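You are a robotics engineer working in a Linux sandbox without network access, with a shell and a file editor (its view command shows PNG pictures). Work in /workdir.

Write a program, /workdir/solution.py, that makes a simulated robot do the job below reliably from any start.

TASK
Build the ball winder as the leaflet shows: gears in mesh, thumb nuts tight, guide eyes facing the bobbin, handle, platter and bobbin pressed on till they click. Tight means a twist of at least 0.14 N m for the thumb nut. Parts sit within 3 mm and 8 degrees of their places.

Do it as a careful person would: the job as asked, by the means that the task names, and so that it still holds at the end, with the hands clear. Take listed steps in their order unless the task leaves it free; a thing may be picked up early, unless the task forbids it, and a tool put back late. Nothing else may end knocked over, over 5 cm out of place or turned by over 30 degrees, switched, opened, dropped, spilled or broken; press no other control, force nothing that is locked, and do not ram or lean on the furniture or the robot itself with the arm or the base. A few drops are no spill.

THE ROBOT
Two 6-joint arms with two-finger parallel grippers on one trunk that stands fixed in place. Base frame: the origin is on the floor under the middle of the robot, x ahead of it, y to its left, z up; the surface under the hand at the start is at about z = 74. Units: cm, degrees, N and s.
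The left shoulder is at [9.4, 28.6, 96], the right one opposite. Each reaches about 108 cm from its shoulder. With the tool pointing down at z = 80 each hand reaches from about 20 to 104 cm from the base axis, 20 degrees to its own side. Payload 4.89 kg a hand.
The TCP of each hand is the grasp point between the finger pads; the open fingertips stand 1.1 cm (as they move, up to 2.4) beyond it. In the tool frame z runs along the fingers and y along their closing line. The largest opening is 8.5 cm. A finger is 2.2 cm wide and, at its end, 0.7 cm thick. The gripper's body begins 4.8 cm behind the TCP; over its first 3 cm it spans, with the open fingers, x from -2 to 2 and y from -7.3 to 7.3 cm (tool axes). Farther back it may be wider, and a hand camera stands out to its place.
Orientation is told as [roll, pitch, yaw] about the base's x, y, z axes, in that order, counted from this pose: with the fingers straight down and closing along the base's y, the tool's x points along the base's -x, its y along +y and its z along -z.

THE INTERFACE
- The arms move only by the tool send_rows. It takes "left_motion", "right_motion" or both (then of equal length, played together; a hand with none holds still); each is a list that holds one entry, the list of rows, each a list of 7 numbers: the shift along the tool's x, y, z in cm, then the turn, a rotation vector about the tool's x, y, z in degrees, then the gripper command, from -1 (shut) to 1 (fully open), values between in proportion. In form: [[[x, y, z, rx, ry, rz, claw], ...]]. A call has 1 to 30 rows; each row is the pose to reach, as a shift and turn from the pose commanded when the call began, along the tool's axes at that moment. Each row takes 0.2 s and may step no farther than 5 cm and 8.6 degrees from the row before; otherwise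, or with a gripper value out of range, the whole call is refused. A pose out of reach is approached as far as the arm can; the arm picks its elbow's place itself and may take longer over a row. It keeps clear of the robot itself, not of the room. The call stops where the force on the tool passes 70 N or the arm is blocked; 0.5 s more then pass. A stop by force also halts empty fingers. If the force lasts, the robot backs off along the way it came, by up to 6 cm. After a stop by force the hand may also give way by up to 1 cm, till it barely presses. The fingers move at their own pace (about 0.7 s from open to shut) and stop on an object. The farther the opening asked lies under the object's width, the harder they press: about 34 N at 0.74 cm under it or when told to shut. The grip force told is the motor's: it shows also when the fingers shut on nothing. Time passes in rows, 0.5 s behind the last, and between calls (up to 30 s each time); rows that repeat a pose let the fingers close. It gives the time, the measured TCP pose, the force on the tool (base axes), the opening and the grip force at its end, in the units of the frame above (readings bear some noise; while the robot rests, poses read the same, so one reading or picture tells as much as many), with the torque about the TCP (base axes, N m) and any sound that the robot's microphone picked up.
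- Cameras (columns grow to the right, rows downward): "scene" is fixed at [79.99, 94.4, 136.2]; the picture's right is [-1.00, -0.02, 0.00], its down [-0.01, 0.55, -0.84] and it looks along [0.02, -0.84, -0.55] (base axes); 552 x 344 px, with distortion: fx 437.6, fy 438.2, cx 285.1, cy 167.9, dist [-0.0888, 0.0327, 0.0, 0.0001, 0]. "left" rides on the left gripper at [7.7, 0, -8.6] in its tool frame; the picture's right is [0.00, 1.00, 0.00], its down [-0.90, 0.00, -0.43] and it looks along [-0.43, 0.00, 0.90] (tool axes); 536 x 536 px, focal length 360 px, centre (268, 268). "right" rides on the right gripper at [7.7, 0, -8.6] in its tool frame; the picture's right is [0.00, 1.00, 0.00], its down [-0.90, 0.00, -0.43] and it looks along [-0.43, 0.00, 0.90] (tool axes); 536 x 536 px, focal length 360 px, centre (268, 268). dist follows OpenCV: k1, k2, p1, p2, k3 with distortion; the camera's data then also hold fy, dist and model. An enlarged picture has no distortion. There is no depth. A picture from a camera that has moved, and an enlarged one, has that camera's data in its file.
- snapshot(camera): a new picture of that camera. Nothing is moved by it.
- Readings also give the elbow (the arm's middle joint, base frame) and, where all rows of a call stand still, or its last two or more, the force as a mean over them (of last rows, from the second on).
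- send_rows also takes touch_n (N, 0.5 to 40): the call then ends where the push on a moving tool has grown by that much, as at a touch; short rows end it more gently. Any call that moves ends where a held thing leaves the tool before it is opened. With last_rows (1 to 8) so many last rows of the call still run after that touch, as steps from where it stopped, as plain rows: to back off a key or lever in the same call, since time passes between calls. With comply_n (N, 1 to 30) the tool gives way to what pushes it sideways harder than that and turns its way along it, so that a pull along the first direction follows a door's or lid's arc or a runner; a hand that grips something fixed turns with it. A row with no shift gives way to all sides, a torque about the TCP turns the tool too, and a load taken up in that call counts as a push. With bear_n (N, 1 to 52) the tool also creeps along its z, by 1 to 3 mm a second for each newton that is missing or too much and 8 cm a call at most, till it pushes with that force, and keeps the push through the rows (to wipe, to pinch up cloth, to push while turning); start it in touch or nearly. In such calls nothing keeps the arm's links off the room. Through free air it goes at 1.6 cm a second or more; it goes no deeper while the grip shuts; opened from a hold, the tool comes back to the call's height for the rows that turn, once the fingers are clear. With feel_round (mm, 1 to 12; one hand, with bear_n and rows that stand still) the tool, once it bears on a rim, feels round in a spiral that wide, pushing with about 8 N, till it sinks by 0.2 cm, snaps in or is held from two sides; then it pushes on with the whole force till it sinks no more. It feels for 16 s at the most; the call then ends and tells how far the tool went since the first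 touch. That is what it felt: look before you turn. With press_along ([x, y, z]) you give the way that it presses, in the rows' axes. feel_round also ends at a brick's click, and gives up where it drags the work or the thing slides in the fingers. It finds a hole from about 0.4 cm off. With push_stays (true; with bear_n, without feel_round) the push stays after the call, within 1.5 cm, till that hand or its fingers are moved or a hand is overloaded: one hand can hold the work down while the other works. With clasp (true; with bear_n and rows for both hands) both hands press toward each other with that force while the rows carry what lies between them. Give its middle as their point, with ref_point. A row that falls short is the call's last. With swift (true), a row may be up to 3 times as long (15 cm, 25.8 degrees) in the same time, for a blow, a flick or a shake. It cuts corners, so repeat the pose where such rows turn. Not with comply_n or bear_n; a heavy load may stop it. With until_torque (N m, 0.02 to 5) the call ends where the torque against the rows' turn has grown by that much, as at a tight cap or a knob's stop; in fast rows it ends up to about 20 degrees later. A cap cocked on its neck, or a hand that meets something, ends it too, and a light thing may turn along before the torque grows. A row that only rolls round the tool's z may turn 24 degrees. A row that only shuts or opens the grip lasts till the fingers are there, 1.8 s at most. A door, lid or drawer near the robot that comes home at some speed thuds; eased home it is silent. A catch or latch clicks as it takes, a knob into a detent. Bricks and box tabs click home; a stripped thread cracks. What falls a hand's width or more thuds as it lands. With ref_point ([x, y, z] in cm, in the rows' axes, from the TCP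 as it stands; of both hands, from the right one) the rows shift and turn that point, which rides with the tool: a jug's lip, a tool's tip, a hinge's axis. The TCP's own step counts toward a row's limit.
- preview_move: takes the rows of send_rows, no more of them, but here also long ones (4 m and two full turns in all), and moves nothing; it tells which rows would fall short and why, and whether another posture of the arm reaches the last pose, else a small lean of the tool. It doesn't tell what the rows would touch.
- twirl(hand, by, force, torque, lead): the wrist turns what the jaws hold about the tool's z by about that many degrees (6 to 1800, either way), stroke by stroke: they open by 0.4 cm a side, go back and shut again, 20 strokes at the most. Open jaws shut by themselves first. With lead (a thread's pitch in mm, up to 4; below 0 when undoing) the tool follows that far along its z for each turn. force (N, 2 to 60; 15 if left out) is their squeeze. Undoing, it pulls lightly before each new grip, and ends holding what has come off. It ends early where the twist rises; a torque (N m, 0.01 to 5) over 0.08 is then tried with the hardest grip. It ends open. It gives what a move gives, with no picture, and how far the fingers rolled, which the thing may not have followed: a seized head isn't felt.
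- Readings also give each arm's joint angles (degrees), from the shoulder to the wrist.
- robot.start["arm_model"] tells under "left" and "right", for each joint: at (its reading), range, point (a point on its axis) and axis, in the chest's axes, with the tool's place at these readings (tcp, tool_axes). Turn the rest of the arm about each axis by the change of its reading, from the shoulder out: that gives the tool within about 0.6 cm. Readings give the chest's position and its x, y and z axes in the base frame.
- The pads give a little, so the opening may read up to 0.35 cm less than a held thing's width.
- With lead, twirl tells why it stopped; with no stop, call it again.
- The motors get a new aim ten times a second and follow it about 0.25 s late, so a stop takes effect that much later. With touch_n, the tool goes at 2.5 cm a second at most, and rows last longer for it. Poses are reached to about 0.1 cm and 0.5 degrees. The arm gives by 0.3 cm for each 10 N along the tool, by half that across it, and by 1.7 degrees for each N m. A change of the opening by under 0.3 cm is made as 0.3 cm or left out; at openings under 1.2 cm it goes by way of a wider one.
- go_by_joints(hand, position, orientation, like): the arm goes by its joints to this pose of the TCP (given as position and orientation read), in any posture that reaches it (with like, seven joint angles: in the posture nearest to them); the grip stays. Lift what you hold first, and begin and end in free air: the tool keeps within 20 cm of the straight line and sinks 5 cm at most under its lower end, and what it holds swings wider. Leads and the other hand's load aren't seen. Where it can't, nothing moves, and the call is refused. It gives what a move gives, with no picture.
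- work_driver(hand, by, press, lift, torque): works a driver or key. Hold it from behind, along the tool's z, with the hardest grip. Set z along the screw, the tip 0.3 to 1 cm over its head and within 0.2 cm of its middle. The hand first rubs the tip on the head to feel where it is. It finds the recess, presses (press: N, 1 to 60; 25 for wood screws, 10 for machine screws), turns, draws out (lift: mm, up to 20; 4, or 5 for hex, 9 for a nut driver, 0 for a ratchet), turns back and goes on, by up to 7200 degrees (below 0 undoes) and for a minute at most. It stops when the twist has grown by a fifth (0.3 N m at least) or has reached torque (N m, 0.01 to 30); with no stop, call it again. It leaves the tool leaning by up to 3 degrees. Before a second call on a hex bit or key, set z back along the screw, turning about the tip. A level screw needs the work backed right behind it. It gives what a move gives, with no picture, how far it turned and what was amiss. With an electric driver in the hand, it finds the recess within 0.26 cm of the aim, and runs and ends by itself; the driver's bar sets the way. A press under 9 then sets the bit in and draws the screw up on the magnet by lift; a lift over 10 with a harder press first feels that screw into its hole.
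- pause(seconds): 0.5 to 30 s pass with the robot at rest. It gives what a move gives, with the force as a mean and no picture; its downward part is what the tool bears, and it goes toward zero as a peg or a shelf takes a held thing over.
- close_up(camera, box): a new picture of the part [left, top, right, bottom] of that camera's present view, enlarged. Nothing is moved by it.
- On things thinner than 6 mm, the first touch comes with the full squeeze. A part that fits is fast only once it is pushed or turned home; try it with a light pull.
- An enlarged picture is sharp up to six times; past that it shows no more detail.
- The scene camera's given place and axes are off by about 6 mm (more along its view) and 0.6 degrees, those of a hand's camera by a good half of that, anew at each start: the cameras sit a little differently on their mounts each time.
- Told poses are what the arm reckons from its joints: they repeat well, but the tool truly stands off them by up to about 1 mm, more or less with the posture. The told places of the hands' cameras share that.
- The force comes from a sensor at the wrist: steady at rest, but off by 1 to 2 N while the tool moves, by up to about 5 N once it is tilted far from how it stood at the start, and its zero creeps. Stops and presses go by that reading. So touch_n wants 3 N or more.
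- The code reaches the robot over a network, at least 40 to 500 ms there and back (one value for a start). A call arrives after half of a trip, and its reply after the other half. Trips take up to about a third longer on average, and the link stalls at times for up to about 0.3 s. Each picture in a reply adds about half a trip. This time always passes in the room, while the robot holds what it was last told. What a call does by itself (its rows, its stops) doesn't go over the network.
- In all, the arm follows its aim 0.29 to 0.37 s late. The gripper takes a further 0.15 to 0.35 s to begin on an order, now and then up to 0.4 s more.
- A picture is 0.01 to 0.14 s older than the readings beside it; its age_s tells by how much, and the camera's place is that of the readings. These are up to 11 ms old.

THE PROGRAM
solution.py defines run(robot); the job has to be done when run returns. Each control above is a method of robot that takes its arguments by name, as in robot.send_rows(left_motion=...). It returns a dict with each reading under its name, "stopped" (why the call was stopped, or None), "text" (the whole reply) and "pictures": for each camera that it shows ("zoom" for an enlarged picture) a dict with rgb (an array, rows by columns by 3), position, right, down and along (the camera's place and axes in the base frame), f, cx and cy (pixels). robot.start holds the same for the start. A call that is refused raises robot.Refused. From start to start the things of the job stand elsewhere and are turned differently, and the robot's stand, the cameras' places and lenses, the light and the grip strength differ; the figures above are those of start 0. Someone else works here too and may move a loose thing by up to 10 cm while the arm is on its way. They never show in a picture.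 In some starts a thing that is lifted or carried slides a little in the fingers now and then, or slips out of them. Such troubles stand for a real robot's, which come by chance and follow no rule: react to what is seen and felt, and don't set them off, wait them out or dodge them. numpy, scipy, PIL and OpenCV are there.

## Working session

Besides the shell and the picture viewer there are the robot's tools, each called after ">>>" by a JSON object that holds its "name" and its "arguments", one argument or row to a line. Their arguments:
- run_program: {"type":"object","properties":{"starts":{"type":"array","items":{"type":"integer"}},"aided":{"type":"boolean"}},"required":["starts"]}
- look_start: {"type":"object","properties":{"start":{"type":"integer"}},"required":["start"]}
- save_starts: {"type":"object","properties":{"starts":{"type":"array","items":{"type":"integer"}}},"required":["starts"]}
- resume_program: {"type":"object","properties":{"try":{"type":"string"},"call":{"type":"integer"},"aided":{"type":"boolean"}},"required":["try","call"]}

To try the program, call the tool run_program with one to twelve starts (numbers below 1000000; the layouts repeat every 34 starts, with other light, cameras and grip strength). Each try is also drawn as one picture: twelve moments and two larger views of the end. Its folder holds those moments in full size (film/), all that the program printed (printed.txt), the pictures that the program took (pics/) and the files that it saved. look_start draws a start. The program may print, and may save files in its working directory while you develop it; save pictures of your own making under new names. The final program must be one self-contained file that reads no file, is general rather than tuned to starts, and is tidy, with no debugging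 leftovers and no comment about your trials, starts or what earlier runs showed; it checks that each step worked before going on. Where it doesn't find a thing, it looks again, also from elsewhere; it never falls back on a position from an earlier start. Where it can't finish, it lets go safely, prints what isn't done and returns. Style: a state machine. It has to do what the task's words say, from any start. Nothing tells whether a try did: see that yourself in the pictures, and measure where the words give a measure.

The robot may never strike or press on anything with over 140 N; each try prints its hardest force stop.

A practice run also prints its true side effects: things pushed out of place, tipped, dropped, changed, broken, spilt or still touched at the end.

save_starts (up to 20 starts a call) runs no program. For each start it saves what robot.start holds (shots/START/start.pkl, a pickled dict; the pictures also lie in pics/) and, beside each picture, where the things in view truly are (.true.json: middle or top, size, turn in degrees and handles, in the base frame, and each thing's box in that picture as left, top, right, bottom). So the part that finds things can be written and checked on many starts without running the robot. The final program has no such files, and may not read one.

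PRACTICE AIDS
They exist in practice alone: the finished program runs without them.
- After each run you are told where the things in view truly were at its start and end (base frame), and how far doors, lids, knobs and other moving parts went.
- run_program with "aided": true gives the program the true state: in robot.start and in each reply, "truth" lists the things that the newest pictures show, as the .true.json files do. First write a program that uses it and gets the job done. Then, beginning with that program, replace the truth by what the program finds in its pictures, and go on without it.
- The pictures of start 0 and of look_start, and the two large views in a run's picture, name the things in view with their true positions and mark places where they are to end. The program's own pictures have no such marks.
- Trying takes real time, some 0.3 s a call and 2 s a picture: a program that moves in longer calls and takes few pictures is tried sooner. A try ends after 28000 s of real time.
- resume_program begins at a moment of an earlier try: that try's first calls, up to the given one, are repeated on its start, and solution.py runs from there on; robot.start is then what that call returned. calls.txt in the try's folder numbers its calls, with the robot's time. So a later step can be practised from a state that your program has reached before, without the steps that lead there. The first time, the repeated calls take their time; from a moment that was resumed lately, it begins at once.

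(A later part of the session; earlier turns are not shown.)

```bash
cd /workdir && cat src/a_model.py src/c_arm.py
```

```text
"""Builds the ball winder in the leaflet's order, with one arm and its hand camera.

The camera is first calibrated on the winder's base. Parts are found by colour and measured by
fitting their outlines: where they lie, in the fingers, and once more on their seats.
Units are cm, degrees, N and N m. A part's origin is the middle of its foot, its z points up.
"""
import copy
import enum
import itertools
from dataclasses import dataclass, field

import cv2
import numpy as np
from scipy import ndimage
from scipy.optimize import least_squares
from scipy.spatial.transform import Rotation

# --------------------------------------------------------------------------------------------
# Geometry
# --------------------------------------------------------------------------------------------

UP = np.array([0.0, 0.0, 1.0])


def turn(x=0.0, y=0.0, z=0.0):
    """The matrix of a rotation vector given in degrees."""
    return cv2.Rodrigues(np.radians([float(x), float(y), float(z)]))[0]


def wrap(angle, period=360.0):
    return (angle + period / 2) % period - period / 2


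def norm(vector):
    return np.linalg.norm(vector, axis=-1)


def bearing(vector):
    return np.degrees(np.arctan2(vector[1], vector[0]))


def ramp(value, zero, one):
    return np.clip((value - zero) / (one - zero), 0.0, 1.0)


class Pose:
    """A rigid placement; calling it takes points from its own frame to the outer one."""

    def __init__(self, position=(0.0, 0.0, 0.0), rotation=None):
        self.p = np.array(position, float)
        self.R = np.eye(3) if rotation is None else rotation

    def __call__(self, points):
        return np.asarray(points, float) @ self.R.T + self.p

    def __matmul__(self, other):
        return Pose(self(other.p), self.R @ other.R)

    def inverse(self):
        return Pose(-self.p @ self.R, self.R.T)

    def shifted(self, by):
        return Pose(self.p + by, self.R)

    def spun(self, angle):
        return Pose(self.p, self.R @ turn(z=angle))

    @property
    def axis(self):
        return self.R[:, 2]

    @property
    def heading(self):
        return bearing(self.R[:, 0])

    @property
    def lean(self):
        return np.degrees(np.arccos(np.clip(self.R[2, 2], -1.0, 1.0)))


def circle(radius, z, count=32):
    angles = np.arange(count) * 2 * np.pi / count
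    return np.c_[radius * np.cos(angles), radius * np.sin(angles), np.full(count, z)]


def square(side, z):
    return circle(side / np.sqrt(2), z, 4) @ turn(z=45).T


def box(*axes):
    return np.array(list(itertools.product(*axes)), float)


def slab(length, width, low, high):
    return box((-length / 2, length / 2), (-width / 2, width / 2), (low, high))


def lathe(*profile):
    """A convex turned piece from its (radius, height) pairs."""
    return np.vstack([circle(radius, z) for radius, z in profile])


def toothed_disc(teeth):
    pitch = 0.15 * teeth
    tooth = np.vstack([box((pitch - 0.4, pitch), (-0.2, 0.2), (0.25, 0.75)),
                       box((pitch + 0.26,), (-0.09, 0.09), (0.25, 0.75)),
                       box((pitch - 0.4, pitch + 0.13), (-0.04, 0.04), (0.0, 1.0))])
    disc = lathe((pitch - 0.34, 0.0), (pitch - 0.33, 1.0))
    return [disc] + [tooth @ turn(z=360 * i / teeth).T for i in range(teeth)]


# --------------------------------------------------------------------------------------------
# The kit
# --------------------------------------------------------------------------------------------

@dataclass(eq=False)
class Kind:
    """The shape of a sort of part, and how it is handled."""
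    name: str
    colour: str
    pieces: list                                # convex pieces that show in its colour
    rims: list = field(default_factory=list)    # edges on its ends: (loop, +1 top / -1 foot)
    tenon: list = field(default_factory=list)   # pieces hidden while it stands in a socket
    metal: list = field(default_factory=list)   # bright fittings, not part of the outline
    width: float = 0.0      # between the pads
    neck: tuple = (0, 0)    # the heights between which the pads may lie
    entry: float = 0.0      # how far above its seat it meets its axle, pin or socket
    proud: float = 0.3      # how far above its seat it may stop at a light touch
    settles: float = 0.0    # the lean from which it drops back on its foot
    period: float = 0.0     # the spin after which it sits the same again (0: any spin will do)
    teeth: int = 0
    clicks: bool = False

    def __post_init__(self):
        self.solid = self.pieces + self.tenon + self.metal
        points = np.vstack(self.pieces)
        self.radius = norm(points[:, :2]).max()
        self.height = points[:, 2].max()
        self.middle = UP * (points[:, 2].min() + self.height) / 2
        self.size = max(2 * self.radius, self.height)


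BORE = 0.455
CRANK_PIN = np.array([-3.3, 0.0, 1.0])
EYE_RADIUS, EYE_RISE = 0.72, 0.95
TENON = 1.6


def yarn_guide(name, top, neck):
    return Kind(name, "brown", [slab(1.45, 1.45, TENON, top)], rims=[(square(1.42, top), 1)],
                tenon=[slab(1.0, 1.0, 0.0, TENON)], metal=[slab(0.4, 1.7, top, top + 1.8)],
                width=1.5, neck=(neck, top), entry=TENON, period=180)


COLLAR = Kind("thrust collar", "gold", [lathe((1.04, 0), (1.09, 0.05), (1.09, 0.75), (1.04, 0.8))],
              rims=[(circle(BORE, 0.8), 1), (circle(BORE, 0), -1)],
              width=2.15, neck=(0.15, 0.8), entry=4.0, settles=45)
PINION = Kind("spindle pinion", "red",
              toothed_disc(12) + [lathe((1.0, 1.0), (1.0, 4.15), (0.95, 4.2)),
                                  lathe((0.6, 4.2), (0.6, 4.95), (0.48, 5.2))],
              rims=[(circle(0.48, 5.2), 1)],
              width=2.0, neck=(1.7, 4.2), entry=3.2, settles=25, period=30, teeth=12)
IDLER = Kind("idler gear", "gold", toothed_disc(18) + [lathe((1.3, 1.0), (1.3, 2.2))],
             rims=[(circle(BORE, 2.2), 1), (circle(BORE, 0), -1)],
             width=2.6, neck=(1.15, 2.2), entry=3.2, settles=55, period=20, teeth=18)
CRANK = Kind("crank gear", "blue", toothed_disc(32) + [lathe((1.3, 1.0), (1.3, 2.2))],
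             rims=[(circle(BORE, 2.2), 1), (circle(BORE, 0), -1)],
             metal=[lathe((0.3, 0), (0.3, 1.4)) + CRANK_PIN],
             width=2.6, neck=(1.12, 2.2), entry=3.2, settles=55, period=360, teeth=32)
NUT = Kind("thumb nut", "pale",
           [lathe((0.9, 0), (0.9, 0.35)), lathe((1.26, 0.38), (1.26, 1.3), (1.19, 1.4))],
           rims=[(circle(BORE, 1.4), 1), (circle(1.19, 1.4), 1),
                 (circle(BORE, 0), -1), (circle(0.9, 0), -1)],
           width=2.6, neck=(0.35, 1.3), entry=0.95, proud=0.85, settles=40)
PLATTER = Kind("bobbin platter", "pale",
               [lathe((3.6, 0), (3.6, 0.4)), lathe((1.3, 0.4), (1.3, 2.55), (1.12, 2.9))],
               rims=[(circle(1.12, 2.9), 1)],
               width=2.6, neck=(0.7, 2.55), entry=1.0, proud=0.5, settles=55, clicks=True)
HANDLE = Kind("crank handle", "brown",
              [lathe((0.7, 0), (0.7, 1.6)),
               lathe((0.7, 1.6), (0.9, 2.6), (0.9, 4.7), (0.7, 5.25), (0.3, 5.4))],
              width=1.8, neck=(2.7, 4.7), entry=1.4, proud=0.7, settles=2, clicks=True)
BOBBIN = Kind("winder bobbin", "green", [lathe((1.97, 0), (1.6, 7.4), (1.42, 7.95), (0.6, 8.2))],
              width=3.5, neck=(4.3, 7.4), entry=2.6, proud=0.9, settles=8, clicks=True)
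TALL_GUIDE = yarn_guide("tall yarn guide", 10.4, 6.6)
SHORT_GUIDE = yarn_guide("short yarn guide", 6.4, 3.7)

BASE_TOP = 2.8
AXLES = {"crank": -7.82, "idler": -0.26, "spindle": 4.30}
SOCKETS = {"tall": (12.2, 3.4), "short": (12.2, -3.4)}
BASE = Kind("winder base", "wood",
            [np.vstack([slab(29, 13, 0.8, BASE_TOP - 0.1), slab(28.8, 12.8, 0.8, BASE_TOP)])],
            metal=[lathe((0.4, 0), (0.4, 4.0)) + (x, 0, BASE_TOP) for x in AXLES.values()])
BLOCK = Kind("guide block", "wood", [slab(12, 4.8, 0, 2.0)])
MAT = Kind("project board", "grey", [slab(96, 36, -0.6, 0)])
LEAFLET = Kind("room kept for the leaflet", "pale",
               [box((-36, 36), (17, 45), (0, 12)), box((-36, 36), (21, 45), (0, 27))])
MAT_LEVEL = 74.6    # a first guess, measured anew in the calibration


@dataclass(eq=False)
class Step:
    """A part and its seat in the frame of the base (the handle's seat rides on the crank)."""
    kind: Kind
    where: str
    seat: Pose


STEPS = [
    *(Step(COLLAR, f"the {name} axle", Pose((x, 0, BASE_TOP))) for name, x in AXLES.items()),
    Step(PINION, "the spindle axle", Pose((AXLES["spindle"], 0, 3.6))),
    Step(IDLER, "the idler axle", Pose((AXLES["idler"], 0, 3.6))),
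    Step(CRANK, "the crank axle", Pose((AXLES["crank"], 0, 3.6))),
    Step(NUT, "the crank axle", Pose((AXLES["crank"], 0, 5.87))),
    Step(NUT, "the idler axle", Pose((AXLES["idler"], 0, 5.87))),
    Step(PLATTER, "the pinion", Pose((AXLES["spindle"], 0, 7.8))),
    Step(HANDLE, "the crank pin", Pose(CRANK_PIN)),
    Step(BOBBIN, "the platter", Pose((AXLES["spindle"], 0, 8.3))),
    Step(TALL_GUIDE, "its socket", Pose((*SOCKETS["tall"], BASE_TOP - TENON))),
    Step(SHORT_GUIDE, "its socket", Pose((*SOCKETS["short"], BASE_TOP - TENON))),
]
MESHES_WITH = {IDLER: PINION, CRANK: IDLER}


@dataclass(eq=False)
class Thing:
    """A part as it was seen."""
    kind: Kind
    pose: Pose
    sunk: bool = False      # its tenon is in a socket
    edges: float = 0.0      # the share of its outline that lay on edges of the pictures
    fill: float = 0.0       # how much more of its colour lay inside the outline than round it

    @property
    def shown(self):
        return self.kind.pieces + ([] if self.sunk else self.kind.tenon)

    @property
    def middle(self):
        return self.pose(self.kind.middle)

    @property
    def score(self):
        return self.edges + 0.5 * self.fill

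    @property
    def sure(self):
        return self.edges > np.clip(0.88 - 0.5 * self.fill, 0.5, 0.78)

    def at(self, pose):
        return Thing(self.kind, pose, self.sunk)


# --------------------------------------------------------------------------------------------
# The arm
# --------------------------------------------------------------------------------------------

FINGERS_DOWN = np.diag([-1.0, 1.0, -1.0])
WIDE_OPEN, EMPTY, SHUT = 8.5, 0.6, 0.0
PAD_HALF_WIDTH, PAD_LENGTH = 1.1, 3.75


class Trouble(Exception):
    """A step did not go as it should."""


class Dropped(Trouble):
    """The part is no longer between the fingers."""


def fingertip(opening):
    """How far the fingertips stand beyond the TCP."""
    return np.sqrt(5.75 ** 2 - (opening / 2 - 0.55) ** 2) - 3.3


def finger_boxes(opening):
    """The fingers, their links and the palm in the tool frame, as (x, y, z) ranges."""
    tip, inner = fingertip(opening), opening / 2
    half = [((-1.1, 1.1), (inner, inner + 0.75), (tip - PAD_LENGTH, tip)),
            ((-0.8, 0.8), (inner, inner + 1.5), (tip - PAD_LENGTH, tip - 0.5)),
            ((-1.4, 1.4), (inner, inner + 2.2), (tip - 5.5, tip - 3.6)),
            ((-2.0, 2.0), (inner - 0.1, inner + 3.4), (-7.8, tip - 4.6)),
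            ((-2.0, 2.0), (0.0, 6.3 + opening / 8.5), (-7.8, -4.8))]
    return half + [(x, (-y[1], -y[0]), z) for x, y, z in half]


def hand_points(opening):
    """A cloud of points that fills the gripper and its camera, in the tool frame."""
    bulk = [((-3.8, 3.8), (-4.5, 4.5), (-14.0, -7.8)), ((3.8, 10.2), (-2.3, 2.3), (-12.0, -7.6))]
    return np.vstack([box(*(np.linspace(low, high, 2 + int((high - low) / spacing))
                            for low, high in ranges))
                      for group, spacing in ((finger_boxes(opening), 0.9), (bulk, 1.6))
                      for ranges in group])


@dataclass(eq=False)
class Aim:
    """A pose of the tool with a level closing line: a yaw, then a tilt about that line."""
    p: np.ndarray
    yaw: float
    tilt: float = 0.0

    @property
    def pose(self):
        return Pose(self.p, turn(z=self.yaw) @ FINGERS_DOWN @ turn(y=self.tilt))

    @classmethod
    def bringing(cls, tool_point, place, yaw, tilt):
        """The aim that brings a point of the tool frame to a place."""
        return cls(place - cls(np.zeros(3), yaw, tilt).pose(tool_point), yaw, tilt)

    def shifted(self, by):
        return Aim(self.p + by, self.yaw, self.tilt)

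    def at_height(self, z):
        return self.shifted(UP * (z - self.p[2]))

    def way_to(self, goal, stride, swing=7.5):
        """Evenly spaced aims from here to a goal."""
        shift, yaw, tilt = goal.p - self.p, goal.yaw - self.yaw, goal.tilt - self.tilt
        count = int(max(1, np.ceil(norm(shift) / stride), np.ceil(np.hypot(yaw, tilt) / swing)))
        return [Aim(self.p + k * shift, self.yaw + k * yaw, self.tilt + k * tilt)
                for k in np.arange(1, count + 1) / count]


class Arm:
    """One arm with its gripper and its camera."""

    def __init__(self, robot, side):
        self.robot, self.side, self.reply = robot, side, robot.start
        model = robot.start["arm_model"][side]
        chest = Pose(robot.start["chest position"], np.array(robot.start["chest axes"], float).T)
        joints, across = chest(model["point"]), chest.R @ model["axis"][1]
        in_plane = joints - np.outer(joints @ across, across)
        self.root = joints[0]
        self.offset = (joints[6] - joints[0]) @ across
        self.upper_arm = norm(in_plane[3] - in_plane[1])
        self.forearm = norm(in_plane[4] - in_plane[3])
        beyond = (chest(model["tcp"]) - joints[5]) @ chest.R
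        self.wrist, self.hand = abs(beyond @ model["axis"][5]), abs(beyond @ model["axis"][6])
        self.home = Aim(self.root + (36.0, 6.0 * np.sign(self.root[1]), 12.0), 0.0)
        self.opening = WIDE_OPEN
        self.held = None    # the part between the fingers, in the tool frame
        self.clicked = False
        self.mounts = []
        self.correction, self.tint = Pose(), NEUTRAL
        self.take(robot.start)
        self.first_view = self.view_of(robot.start["pictures"][side])

    def reading(self, name):
        return self.reply[f"{self.side}_{name}"]

    @property
    def width(self):
        return self.reading("gripper_width")

    @property
    def measured(self):
        angles = Rotation.from_euler("xyz", self.reading("orientation"), degrees=True)
        return Pose(self.reading("position"), angles.as_matrix() @ FINGERS_DOWN)

    def unwound(self, aim):
        """The same aim with its yaw counted within the wrist's range."""
        ahead = self.plane(aim.pose)
        return Aim(aim.p, ahead + wrap(aim.yaw - ahead), aim.tilt)

    def plane(self, pose):
        """The bearing of the upright plane in which the arm bends."""
        spoke = pose.p - self.hand * pose.axis - self.root
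        return bearing(spoke) - np.degrees(np.arcsin(self.offset / max(norm(spoke[:2]), 15.0)))

    def posture(self, aim):
        """The reach to spare at an aim (below zero: out of reach), and the arm's joints there."""
        pose = aim.pose
        plane = self.plane(pose)
        ahead, across, _ = turn(z=plane).T
        link = np.cross(pose.axis, across)
        square_on = norm(link)
        link = link / max(square_on, 1e-6)
        outer = pose.p - self.hand * pose.axis
        middle = outer - self.wrist * link
        inner = middle - self.offset * across
        span = norm(inner - self.root)
        cosine = (self.upper_arm ** 2 + span ** 2 - self.forearm ** 2) / (2 * self.upper_arm * span)
        rise = np.arcsin((inner - self.root)[2] / span) + np.arccos(np.clip(cosine, -1, 1))
        elbow = self.root + self.upper_arm * (np.cos(rise) * ahead + np.sin(rise) * UP)
        roll = np.degrees(np.arccos(np.clip(-link @ pose.R[:, 0], -1, 1)))
        cramped = roll > 172 or abs(aim.yaw - plane) > 178 or span < 25 or square_on < 0.45
        joints = [outer, middle, inner, (3 * inner + elbow) / 4, (inner + elbow) / 2]
        return -1.0 if cramped else self.upper_arm + self.forearm - span, np.array(joints)

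    def take(self, reply, reached=None):
        """Notes a reply, and the pose from which the next rows will count."""
        self.reply = reply
        self.clicked |= any(sound in str(reply.get("heard")) for sound in ("snap", "click"))
        pose = self.measured
        if reached is not None and not reply["stopped"] and norm(pose.p - reached.p) < 0.4:
            error = Rotation.from_matrix(reached.pose.R.T @ pose.R).as_rotvec(degrees=True)
            self.commanded = Pose(0.7 * reached.p + 0.3 * pose.p,
                                  reached.pose.R @ turn(*(0.3 * error)))
            self.aim = reached
        else:
            yaw = bearing(pose.R[:, 1]) - 90
            tilt = np.degrees(np.arctan2(pose.R[2, 0], -pose.R[2, 2]))
            self.commanded, self.aim = pose, self.unwound(Aim(pose.p, yaw, tilt))

    def play(self, steps, reached, **options):
        """Sends rows of shifts and turns. Returns why they stopped short, or None."""
        rows = [[float(value) for value in (*step, self.opening / 4.25 - 1)] for step in steps]
        self.take(self.robot.send_rows(**{f"{self.side}_motion": [rows]}, **options), reached)
        if self.held and self.width < EMPTY:
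            raise Dropped("it slipped out of the fingers")
        return self.reply["stopped"]

    def send(self, aims, **options):
        """Runs through a list of aims. Returns why it stopped short, or None."""
        for first in range(0, len(aims), 30):
            batch = aims[first:first + 30]
            steps = [self.commanded.inverse() @ aim.pose for aim in batch]
            steps = [(*step.p, *Rotation.from_matrix(step.R).as_rotvec(degrees=True))
                     for step in steps]
            if self.play(steps, None if "bear_n" in options else batch[-1], **options):
                break
        return self.reply["stopped"]

    def move(self, goal, stride=3.5):
        """Goes straight to a goal through free air."""
        for _ in range(2):
            if stopped := self.send(self.aim.way_to(goal, stride) + [goal]):
                raise Trouble(stopped)
            if self.aim is goal:
                return
        if norm(self.measured.p - goal.p) > 0.8:
            raise Trouble("the arm fell short of its goal")

    def feel_to(self, goal, force, stride=0.25):
        """Goes slowly toward a goal. Returns whether it touched something on the way."""
        return self.send(self.aim.way_to(goal, stride) + [goal], touch_n=force) is not None

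    def pressing(self, force):
        """The options of a call that pushes straight down with a force."""
        return {"bear_n": force, "press_along": [float(v) for v in -UP @ self.commanded.R]}

    def press(self, force, seconds, **options):
        self.play(np.zeros((round(seconds * 5), 6)), None, **self.pressing(force), **options)

    def rise(self, height):
        """Goes straight up from wherever a push has left the tool."""
        self.play([(*(height * UP @ self.commanded.R), 0, 0, 0)] * 2, None)

    def grip(self, opening):
        self.opening = min(opening, WIDE_OPEN)
        self.play(np.zeros((2, 6)), self.aim)
        return self.width

    def twirl(self, **options):
        self.take(self.robot.twirl(hand=self.side, **options))
        self.opening = self.width
        return self.reply

    def look(self):
        return self.view_of(self.robot.snapshot(camera=self.side)["pictures"][self.side])

    def look_closely(self, thing):
        """An enlarged picture of a thing and its surroundings."""
        view = copy.copy(self.first_view)
        view.camera = self.measured @ self.mount @ self.correction
        pixels = view.project(thing.pose(np.vstack(thing.kind.solid)))
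        side = int(np.clip(np.ptp(pixels, axis=0).max() + 3 * view.scale(thing.middle),
                           130, min(view.shape)))
        corner = (pixels.min(0) + pixels.max(0) - side) / 2
        left, top = map(int, np.clip(corner, 0, np.array(view.shape[::-1]) - side))
        reply = self.robot.close_up(camera=self.side, box=[left, top, left + side, top + side])
        return self.view_of(reply["pictures"]["zoom"])

    def view_of(self, picture):
        """A picture of the hand's camera, with the fingers marked as blocking it."""
        view = View(picture, self.tint, self.correction)
        self.mounts.append(self.measured.inverse() @ view.told)
        view.tool = view.told @ self.mount.inverse()
        fingers = [box(*ranges) for ranges in finger_boxes(self.width)]
        view.blocked = grown(view.silhouette(fingers, view.tool), 2)
        return view

    @property
    def mount(self):
        """The camera's told pose in the tool frame, averaged over the readings so far."""
        rotation = Rotation.from_matrix([mount.R for mount in self.mounts]).mean()
        return Pose(np.mean([mount.p for mount in self.mounts], axis=0), rotation.as_matrix())
```

```bash
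cd /workdir && cat src/b_vision.py
```

```text
# --------------------------------------------------------------------------------------------
# Seeing
# --------------------------------------------------------------------------------------------

HUES = {"wood": (20, 48), "gold": (27, 68), "blue": (190, 240), "red": (-25, 12),
        "green": (105, 170), "brown": (10, 27.5)}
NEUTRAL = (1.0, 1.0, 1.0)
UNKNOWN = 0.35      # the colour evidence of a place that is out of sight

# How freely a fit may shift a thing along x, y, z (cm) and turn it about them (degrees).
ON_SUPPORT = np.array([1.0, 1.0, 1e-3, 1e-2, 1e-2, 10.0])
ON_AXLE = np.array([0.05, 0.05, 0.5, 0.5, 0.5, 10.0])
SPINNING = np.array([1e-3, 1e-3, 1e-3, 1e-2, 1e-2, 10.0])
IN_FINGERS = np.array([0.1, 0.1, 0.25, 0.5, 2.0, 10.0])
ANYHOW = np.array([1.0, 1.0, 1.0, 15.0, 15.0, 15.0])


def paint(canvas, points, value=1):
    """Fills the convex hull of some pixel positions."""
    hull = cv2.convexHull(np.round(np.clip(points, -3e4, 3e4) * 16).astype(np.int32))
    cv2.fillConvexPoly(canvas, hull, float(value), shift=4)


def sample(image, pixels, outside=0.0):
    """An image's values at a list or a table of pixel positions."""
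    table = np.asarray(pixels, np.float32)
    values = cv2.remap(image, table if table.ndim == 3 else table[None], None, cv2.INTER_LINEAR,
                       borderMode=cv2.BORDER_CONSTANT, borderValue=outside)
    return values if table.ndim == 3 else values[0]


def grown(mask, pixels):
    size = 2 * int(np.ceil(pixels)) + 1
    return cv2.dilate(mask, cv2.getStructuringElement(cv2.MORPH_ELLIPSE, (size, size)))


class View:
    """A picture, its camera, and the evidence for each part colour in it."""

    def __init__(self, picture, tint=NEUTRAL, correction=None):
        self.rgb = picture["rgb"].astype(np.float32)
        self.shape = self.rgb.shape[:2]
        u, _, vt = np.linalg.svd(np.array([picture[k] for k in ("right", "down", "along")]).T)
        self.told = Pose(picture["position"], u @ vt)
        self.camera = self.told @ (correction or Pose())
        self.focal = np.array([picture["f"], picture.get("fy") or picture["f"]])
        self.centre = np.array([picture["cx"], picture["cy"]]) - 0.5
        self.distortion = picture.get("dist")
        self.blocked = np.zeros(self.shape, np.float32)
        self.tool = None
        self.balance(tint)

    def balance(self, tint):
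        """Makes the mat's colour neutral."""
        smooth = cv2.GaussianBlur(self.rgb, (0, 0), 0.8) / np.float32(tint)
        hue, self.saturation, self.value = cv2.split(cv2.cvtColor(smooth, cv2.COLOR_RGB2HSV))
        self.hue = (hue + 60) % 360 - 60
        self.cache = {}

    def project(self, points):
        local = (np.asarray(points) - self.camera.p) @ self.camera.R
        flat = local[..., :2] / np.maximum(local[..., 2:], 0.5)
        if self.distortion is not None:
            r2 = np.minimum((flat ** 2).sum(-1, keepdims=True), 2.0)
            flat = flat * (1 + self.distortion[0] * r2 + self.distortion[1] * r2 ** 2)
        return self.centre + self.focal * flat

    def ray(self, pixel):
        direction = self.camera.R @ np.append((pixel - self.centre) / self.focal, 1.0)
        return direction / norm(direction)

    def at_height(self, pixel, z):
        ray = self.ray(pixel)
        return self.camera.p + ray * (z - self.camera.p[2]) / min(ray[2], -0.02)

    def scale(self, point):
        """Pixels per cm at a point."""
        return self.focal[0] / max((point - self.camera.p) @ self.camera.axis, 3.0)

    def sees(self, points):
        return sample(self.blocked, self.project(points), 1.0) < 0.01

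    def silhouette(self, pieces, pose):
        mask = np.zeros(self.shape, np.float32)
        for piece in pieces:
            paint(mask, self.project(pose(piece)))
        return mask

    def behind(self, things):
        """The same view with some things marked as blocking it."""
        view = copy.copy(self)
        view.cache = {}
        for thing in things:
            hidden = grown(self.silhouette(thing.kind.solid, thing.pose), 3)
            view.blocked = np.maximum(view.blocked, hidden)
        return view

    def evidence(self, kind):
        """For each pixel, from 0 to 1, how much it looks like that kind of part."""
        key = kind if kind.colour == "pale" else kind.colour
        if key not in self.cache:
            self.cache[key] = np.where(self.blocked > 0, UNKNOWN,
                                       self.likeness(kind)).astype(np.float32)
        return self.cache[key]

    def likeness(self, kind):
        hue, saturation, value = self.hue, self.saturation, self.value
        if kind.colour == "pale":
            brighter = ramp(value / self.surround(value, 2.6 * kind.size, 35), 1.05, 1.25)
            on_colour = ramp(self.surround(saturation, 2.6 * kind.size, 65), 0.25, 0.35)
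            return ramp(saturation, 0.32, 0.2) * np.maximum(brighter, on_colour)
        if kind.colour == "grey":
            return ramp(saturation, 0.4, 0.3) * ramp(value / self.surround(value, 9, 85), 0.85, 0.7)
        low, high = HUES[kind.colour]
        like = ramp(hue, low - 2, low + 2) * ramp(hue, high + 2, high - 2)
        like *= ramp(saturation, 0.2, 0.33) * ramp(value, 12, 30)
        if kind.colour == "gold":
            like *= ramp(saturation + 0.03 * (hue - 32), 0.62, 0.78)
        return like

    def surround(self, channel, span, percentile):
        """A channel's level in a neighbourhood some cm wide."""
        ahead = self.at_height(self.centre - (0, 0.15 * self.focal[1]), MAT_LEVEL + 3)
        cell = np.clip(span * self.scale(ahead) / 15, 2, 40)
        small = cv2.resize(channel, None, fx=1 / cell, fy=1 / cell, interpolation=cv2.INTER_AREA)
        hidden = cv2.resize(self.blocked, small.shape[::-1], interpolation=cv2.INTER_AREA) > 0.2
        nearest = ndimage.distance_transform_edt(hidden, return_indices=True)[1]
        level = ndimage.percentile_filter(small[tuple(nearest)], percentile, 15)
        return cv2.resize(level, self.shape[::-1]) + 1e-3


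def along_loop(view, loop, spacing):
    """Evenly spaced points on a closed line, with its normals in the picture."""
    pixels = view.project(loop)
    sides = np.roll(pixels, -1, 0) - pixels
    lengths = norm(sides) + 1e-9
    ends = np.cumsum(lengths)
    marks = np.arange(spacing / 2, ends[-1], spacing)
    side = np.searchsorted(ends, marks)
    rest = ((ends[side] - marks) / lengths[side])[:, None]
    points = loop[side] * rest + np.roll(loop, -1, 0)[side] * (1 - rest)
    return points, np.c_[sides[side, 1], -sides[side, 0]] / lengths[side, None]


def outline(view, thing):
    """A thing's visible edge points, their outward normals, and which lie on its silhouette."""
    scale = view.scale(thing.middle)
    spacing = max(2.0, min(thing.kind.size, 8.0) * scale / 70)
    runs = []
    for piece in map(thing.pose, thing.shown):
        hull = cv2.convexHull(view.project(piece).astype(np.float32), returnPoints=False)
        runs.append(along_loop(view, piece[hull[:, 0]], spacing))
    count = sum(len(points) for points, _ in runs)
    for loop, side in thing.kind.rims:
        sight = view.camera.p - thing.pose(loop[0])
        if side * thing.pose.axis @ sight > 0.25 * norm(sight) and norm(loop[0, :2]) * scale > 6:
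            runs.append(along_loop(view, thing.pose(loop), 0.7 * spacing))
    points, normals = (np.vstack(column) for column in zip(*runs))
    outer = np.arange(len(points)) < count
    if not len(points):
        return points, normals, outer
    pixels = view.project(points)
    keep = ~outer | (sample(view.silhouette(thing.shown, thing.pose), pixels + 2 * normals) < 0.3)
    keep &= sample(view.silhouette(thing.kind.metal, thing.pose), pixels) < 0.3
    for side in (-2.5, 2.5):
        keep &= sample(view.blocked, pixels + side * normals, 1.0) < 0.01
    return points[keep], normals[keep], outer[keep]


def match_edges(view, thing, reach):
    """For each outline point, the offset in pixels of the likeliest edge (nan where none is)."""
    points, normals, outer = outline(view, thing)
    if not len(points):
        return points, normals, np.zeros(0)
    steps = np.arange(-np.ceil(reach) - 3, np.ceil(reach) + 3.1, 0.5)
    pixels = view.project(points)[:, None] + steps[:, None] * normals[:, None]
    aside = (normals[:, ::-1] * (1, -1))[:, None]
    profile = sum(sample(view.rgb, pixels + k * aside) for k in (-1, 0, 1)) / 3
    slope = ndimage.gaussian_filter1d(profile, 1.5, axis=1, order=1)
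    grey = slope.mean(2)
    strength = np.sqrt(grey ** 2 + 9 * ((slope - grey[..., None]) ** 2).mean(2))
    strength *= ndimage.maximum_filter1d(sample(view.blocked, pixels, 1.0), 7, axis=1) < 0.01
    before, after = np.roll(strength, 1, 1), np.roll(strength, -1, 1)
    merit = np.sqrt(strength) * (strength >= np.maximum(before, after)) * (strength > 0.9)
    merit *= np.exp(-0.5 * (steps / reach) ** 2) * (abs(steps) <= reach)
    if thing.kind.colour != "pale":
        colour = sample(view.evidence(thing.kind), pixels)
        fall = np.roll(colour, 5, 1) - np.roll(colour, -5, 1)
        merit[outer] *= 0.4 + np.clip(fall[outer], -0.3, 1.0)
    best = np.arange(len(points)), merit.argmax(1)
    bend = np.minimum(before[best] - 2 * strength[best] + after[best], -1e-6)
    offsets = steps[best[1]] + 0.5 * np.clip((before[best] - after[best]) / (2 * bend), -1, 1)
    return points, normals, np.where(merit[best] > 0, offsets, np.nan)


def judged(views, thing):
    """Scores how well a thing's outline and colour agree with the pictures."""
    hits, fills = [], []
    for view in views:
        scale = view.scale(thing.middle)
        offsets = match_edges(view, thing, max(2.5, 0.08 * scale))[2]
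        inside = view.silhouette(thing.shown, thing.pose)
        around = (grown(inside, max(3, 0.3 * scale)) > inside) & (view.blocked == 0)
        inside = (inside > 0) & (view.blocked == 0)
        if len(offsets) >= 16 and inside.any() and around.any():
            colour = view.evidence(thing.kind)
            hits.append(abs(offsets) < max(0.9, 0.045 * scale))
            fills.append(colour[inside].mean() - colour[around].mean())
    if hits:
        thing.edges, thing.fill = np.concatenate(hits).mean(), np.mean(fills)
    return thing


def nudged(pose, pivot, frame, change):
    """A pose shifted along and turned about the axes of a frame."""
    rotation = turn(*(frame @ change[3:]))
    return Pose(pivot + frame @ change[:3] + rotation @ (pose.p - pivot), rotation @ pose.R)


def with_teeth_aligned(views, thing):
    """Spins a gear, by less than half a tooth, to where the pictures show its teeth."""
    teeth = thing.kind.teeth
    ring = thing.pose(circle(0.15 * teeth + 0.12, 0.5, 16 * teeth))
    total = 0j
    for view in views:
        colour = sample(view.evidence(thing.kind), view.project(ring)).reshape(teeth, 16)
        whole = view.sees(ring).reshape(teeth, 16).all(1)
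        total += (colour[whole] * np.exp(2j * np.pi * np.arange(16) / 16)).sum()
    return thing.at(thing.pose.spun(np.degrees(np.angle(total)) / teeth))


def fit(views, thing, freedom, frame=np.eye(3), reach=0.3):
    """Draws a thing's outline onto the edges of the pictures, and scores the result."""
    if thing.kind.teeth:
        thing = with_teeth_aligned(views, thing)
    first, pivot, change = thing.pose, thing.middle, np.zeros(6)
    for search in np.geomspace(reach, 0.07, 5):
        rows, gaps = [], []
        for view in views:
            scale = view.scale(pivot)
            points, normals, offsets = match_edges(view, thing, max(2.0, search * scale))
            found = ~np.isnan(offsets)
            points, normals = points[found], normals[found]
            motions = [*frame.T, *(np.radians(np.cross(axis, points - pivot)) for axis in frame.T)]
            pixels = view.project(points)
            rows.append(np.array([((view.project(points + 0.01 * motion) - pixels) * normals).sum(1)
                                  for motion in motions]).T * 100 / scale)
            gaps.append(offsets[found] / scale)
        rows, gaps = np.vstack(rows), np.concatenate(gaps)
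        if len(gaps) < 10:
            break
        step = np.zeros(6)
        for _ in range(4):
            weights = 4e4 / len(gaps) / (1 + ((gaps - rows @ step) / (0.4 * search)) ** 2)
            step = np.linalg.solve(rows.T * weights @ rows + np.diag(freedom ** -2.0),
                                   rows.T * weights @ gaps - change / freedom ** 2)
        change += step
        thing = thing.at(nudged(first, pivot, frame, change))
    return judged(views, thing)


class Window:
    """The colour evidence round a place, in which silhouettes are slid to their best match."""

    def __init__(self, view, evidence, kind, place, reach):
        self.view = view
        self.step = max(1.0, view.scale(place) * min(0.2, kind.size / 24))
        half = (0.75 * kind.size + reach + 0.6) * view.scale(place) / self.step
        self.corner = view.project(place) - int(half) * self.step
        cells = np.arange(2 * int(half) + 1) * self.step
        self.patch = sample(cv2.GaussianBlur(evidence, (0, 0), 0.4 * self.step),
                            np.dstack(np.meshgrid(cells, cells)) + self.corner, UNKNOWN)

    def match(self, thing):
        """The best contrast that the thing's silhouette finds, and the pixel of its middle."""
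        pieces = [self.view.project(thing.pose(piece)) / self.step for piece in thing.shown]
        low = np.vstack(pieces).min(0) - 3
        size = np.ceil(np.vstack(pieces).max(0) + 4 - low).astype(int)
        inside = np.zeros(np.minimum(size[::-1], self.patch.shape), np.float32)
        for piece in pieces:
            paint(inside, piece - low)
        around = grown(inside, 2) - inside
        stencil = inside / max(inside.sum(), 1) - around / max(around.sum(), 1)
        _, contrast, _, at = cv2.minMaxLoc(cv2.matchTemplate(self.patch, stencil, cv2.TM_CCORR))
        return contrast, self.view.project(thing.middle) + self.corner + (at - low) * self.step


def with_eye_aligned(views, thing):
    """Spins a yarn guide by a quarter turn if need be, so that its eye looks along its x."""
    ring = circle(EYE_RADIUS, 0) @ turn(y=90).T + UP * (thing.kind.height + EYE_RISE)

    def glint(pose):
        total = 0.0
        for view in views:
            width = max(1.0, 0.1 * view.scale(thing.middle))
            contrast = grown(view.value, width) + grown(-view.value, width)
            total += np.sqrt(sample(contrast * (1 - view.blocked), view.project(pose(ring)))).mean()
        return total

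    thing.pose = max(thing.pose, thing.pose.spun(90), key=glint)
    return thing


def with_pin_aligned(views, thing):
    """Spins the crank gear by whole teeth to where the pictures show its pin."""
    tip = CRANK_PIN + np.vstack([circle(0.12, z, 6) for z in (1.1, 1.25, 1.4)])
    face = [circle(4.4, 1.0)]
    bare = [(1 - view.evidence(CRANK)) * view.silhouette(face, thing.pose) * (1 - view.blocked)
            for view in views]
    poses = [thing.pose.spun(360 * i / CRANK.teeth) for i in range(CRANK.teeth)]
    marks = [sum(sample(image, view.project(pose(tip))).mean() for view, image in zip(views, bare))
             for pose in poses]
    if max(marks) > 0.25:
        thing.pose = poses[int(np.argmax(marks))]
    return thing


def with_details(views, thing):
    if thing.kind.tenon:
        return with_eye_aligned(views, thing)
    return with_pin_aligned(views, thing) if thing.kind is CRANK else thing


def track(view, thing, reach, spins=(0,)):
    """Finds a thing again near its place, at the same height and lean."""
    window = Window(view, view.evidence(thing.kind), thing.kind, thing.middle, reach)
    fits = [fit([view], thing, ON_SUPPORT)]
    for spin in spins:
        guess = thing.at(thing.pose.spun(spin))
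        for _ in range(2):
            place = view.at_height(window.match(guess)[1], guess.middle[2])
            guess = guess.at(guess.pose.shifted(place - guess.middle))
        fits.append(fit([view], guess, ON_SUPPORT))
    return max(fits, key=lambda found: found.score)


def unexplained(view, kind, known):
    """A kind's colour evidence without the known things that have the same colour."""
    evidence = view.evidence(kind).copy()
    for thing in known:
        alike = thing.kind.colour == kind.colour
        pieces = thing.kind.solid if alike else thing.kind.metal if kind.colour == "pale" else []
        if pieces:
            evidence[grown(view.silhouette(pieces, thing.pose), 2) > 0] = 0.0
    return evidence


def patches(view, kind, evidence, z):
    """The places, at height z, of patches of a kind's colour that are about its size."""
    mask = cv2.morphologyEx((evidence > 0.5).astype(np.uint8), cv2.MORPH_OPEN, np.ones((3, 3)))
    _, _, stats, centres = cv2.connectedComponentsWithStats(mask)
    least = 0.3 * kind.radius * min(2 * kind.radius, kind.height)
    for area, centre in zip(stats[1:, cv2.CC_STAT_AREA], centres[1:]):
        place = view.at_height(centre, z)
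        if view.ray(centre)[2] < -0.3 and least < area / view.scale(place) ** 2 < 3 * kind.size ** 2:
            yield place


def attitudes(kind, place):
    """A part with its middle at a place, in every way in which it may have come to rest."""
    for lean in range(0, 91 if kind is COLLAR else 181, 15):
        count = max(1, round(24 * np.sin(np.radians(lean))))
        for heading in np.arange(count) * 360 / count:
            for spin in (0, 22, 45, 67) if kind.tenon and lean < 20 else (0,):
                rotation = turn(z=heading) @ turn(y=lean) @ turn(z=spin)
                yield Thing(kind, Pose(place - rotation @ kind.middle, rotation))


def crossing(views, pixels):
    """The point nearest to the rays through one pixel of each view, and their mean miss."""
    across = [np.eye(3) - np.outer(view.ray(pixel), view.ray(pixel))
              for view, pixel in zip(views, pixels)]
    pulls = [matrix @ view.camera.p for matrix, view in zip(across, views)]
    point = np.linalg.lstsq(sum(across), sum(pulls), rcond=None)[0]
    return point, np.mean([norm(matrix @ point - pull) for matrix, pull in zip(across, pulls)])


def fit_anyhow(views, kind, place, known):
    """The pose of a part that may lie or lean in any way, from several views of its place."""
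    windows = [Window(view, unexplained(view, kind, known), kind, place, 2.5) for view in views]
    guesses = []
    for guess in attitudes(kind, place):
        for _ in range(2):
            contrasts, pixels = zip(*(window.match(guess) for window in windows))
            middle, miss = crossing(views, pixels)
            guess = guess.at(guess.pose.shifted(np.clip(middle - guess.middle, -5, 5)))
        guesses.append((np.mean(contrasts) - 0.3 * miss, guess))
    guesses.sort(key=lambda pair: -pair[0])
    varied = []
    for _, guess in guesses:
        if len(varied) < 4 or all(guess.pose.axis @ other.pose.axis < 0.9 for other in varied):
            varied.append(guess)
    fits = [fit(views, fit(views, guess, ANYHOW, reach=0.4), ANYHOW) for guess in varied[:12]]
    return with_details(views, max(fits, key=lambda found: found.score))


def find_slab(views, kind, level, allowed=lambda middles: 1.0):
    """Finds the base, the block or the mat in a plan of the table drawn from the pictures."""
    cell = 0.5
    xs, ys = np.meshgrid(np.arange(10, 150, cell), np.arange(-80, 90, cell))
    ground = np.dstack([xs, ys, np.full(xs.shape, level + kind.height)])
    seen = [view.sees(ground) for view in views]
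    votes = sum(sample(view.evidence(kind), view.project(ground)) * mask
                for view, mask in zip(views, seen))
    plan = np.where(sum(seen) > 0, votes / np.maximum(sum(seen), 1), UNKNOWN).astype(np.float32)
    best, half, mask = Thing(kind, Pose()), int(kind.radius / cell) + 5, allowed(ground)
    for heading in range(0, 180, 2):
        inside = np.zeros((2 * half + 1,) * 2, np.float32)
        paint(inside, (kind.pieces[0] @ turn(z=heading).T)[:, :2] / cell + half)
        around = grown(inside, 3) - inside
        if kind is MAT:
            inside *= grown(around, 3)
        response = cv2.filter2D(plan, -1, inside / inside.sum() - around / around.sum())
        _, contrast, _, (column, row) = cv2.minMaxLoc(response * mask)
        if contrast > best.fill:
            pose = Pose((xs[row, column], ys[row, column], level), turn(z=heading))
            best = Thing(kind, pose, fill=contrast)
    return best if best.fill > 0.3 else None


def covers(thing, points, margin=0.0):
    """Whether points lie over a slab."""
    extent = thing.kind.pieces[0].max(0)[:2] + margin
    return (abs(thing.pose.inverse()(points)[..., :2]) < extent).all(-1)


def with_sockets_aligned(views, base):
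    """Turns the base end for end if its dark sockets show at the other end."""
    holes = np.vstack([circle(0.25, BASE_TOP, 8) + (x, y, 0) for x, y in SOCKETS.values()])

    def light(pose):
        values = [sample(view.value, view.project(pose(holes)))[view.sees(pose(holes))]
                  for view in views]
        return np.concatenate(values + [[255.0]]).mean()

    base.pose = min(base.pose, base.pose.spun(180), key=light)
    return base


def mat_tint(views, base):
    """The colour cast of the mat round the base."""
    band = base.pose(box(range(-19, 20), range(-11, 12), [0]))
    band = band[~covers(base, band, 2.5)]
    colours = [sample(view.rgb, view.project(band))[view.sees(band)] for view in views]
    colour = np.median(np.vstack(colours), axis=0) + 1.0
    return colour / colour.mean()


def calibrate(views, base):
    """The camera's true seat on the hand and the base's pose that explain all views together.

    Returns the camera's correction, the base and the typical misfit in pixels.
    """
    def unpack(x):
        return Pose(x[:3], turn(*x[3:6])), base.at(base.pose.shifted(x[6:9]).spun(x[9]))

    def misfit(x):
        correction, placed = unpack(x)
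        gaps = [x[:6] * 2.0]
        for view, (points, normals, targets) in zip(views, matches):
            view.camera = view.told @ correction
            gaps.append(((view.project(placed.pose(points)) - targets) * normals).sum(1))
        return np.concatenate(gaps)

    loose = np.array([1.0, 1.0, 1.0, 1.0, 1.0, 3.0])
    sights = [fit([view], fit([view], base, loose, reach=2.0), loose) for view in views]
    x = np.zeros(10)
    for _ in range(3):
        matches = []
        for view, sight in zip(views, sights):
            points, normals, offsets = match_edges(view, sight, 2.5)
            found = ~np.isnan(offsets)
            targets = view.project(points) + offsets[:, None] * normals
            matches.append((sight.pose.inverse()(points[found]), normals[found], targets[found]))
        x = least_squares(misfit, x, loss="soft_l1", f_scale=0.4).x
        sights = [unpack(x)[1]] * len(views)
    return (*unpack(x), np.median(abs(misfit(x))))
```

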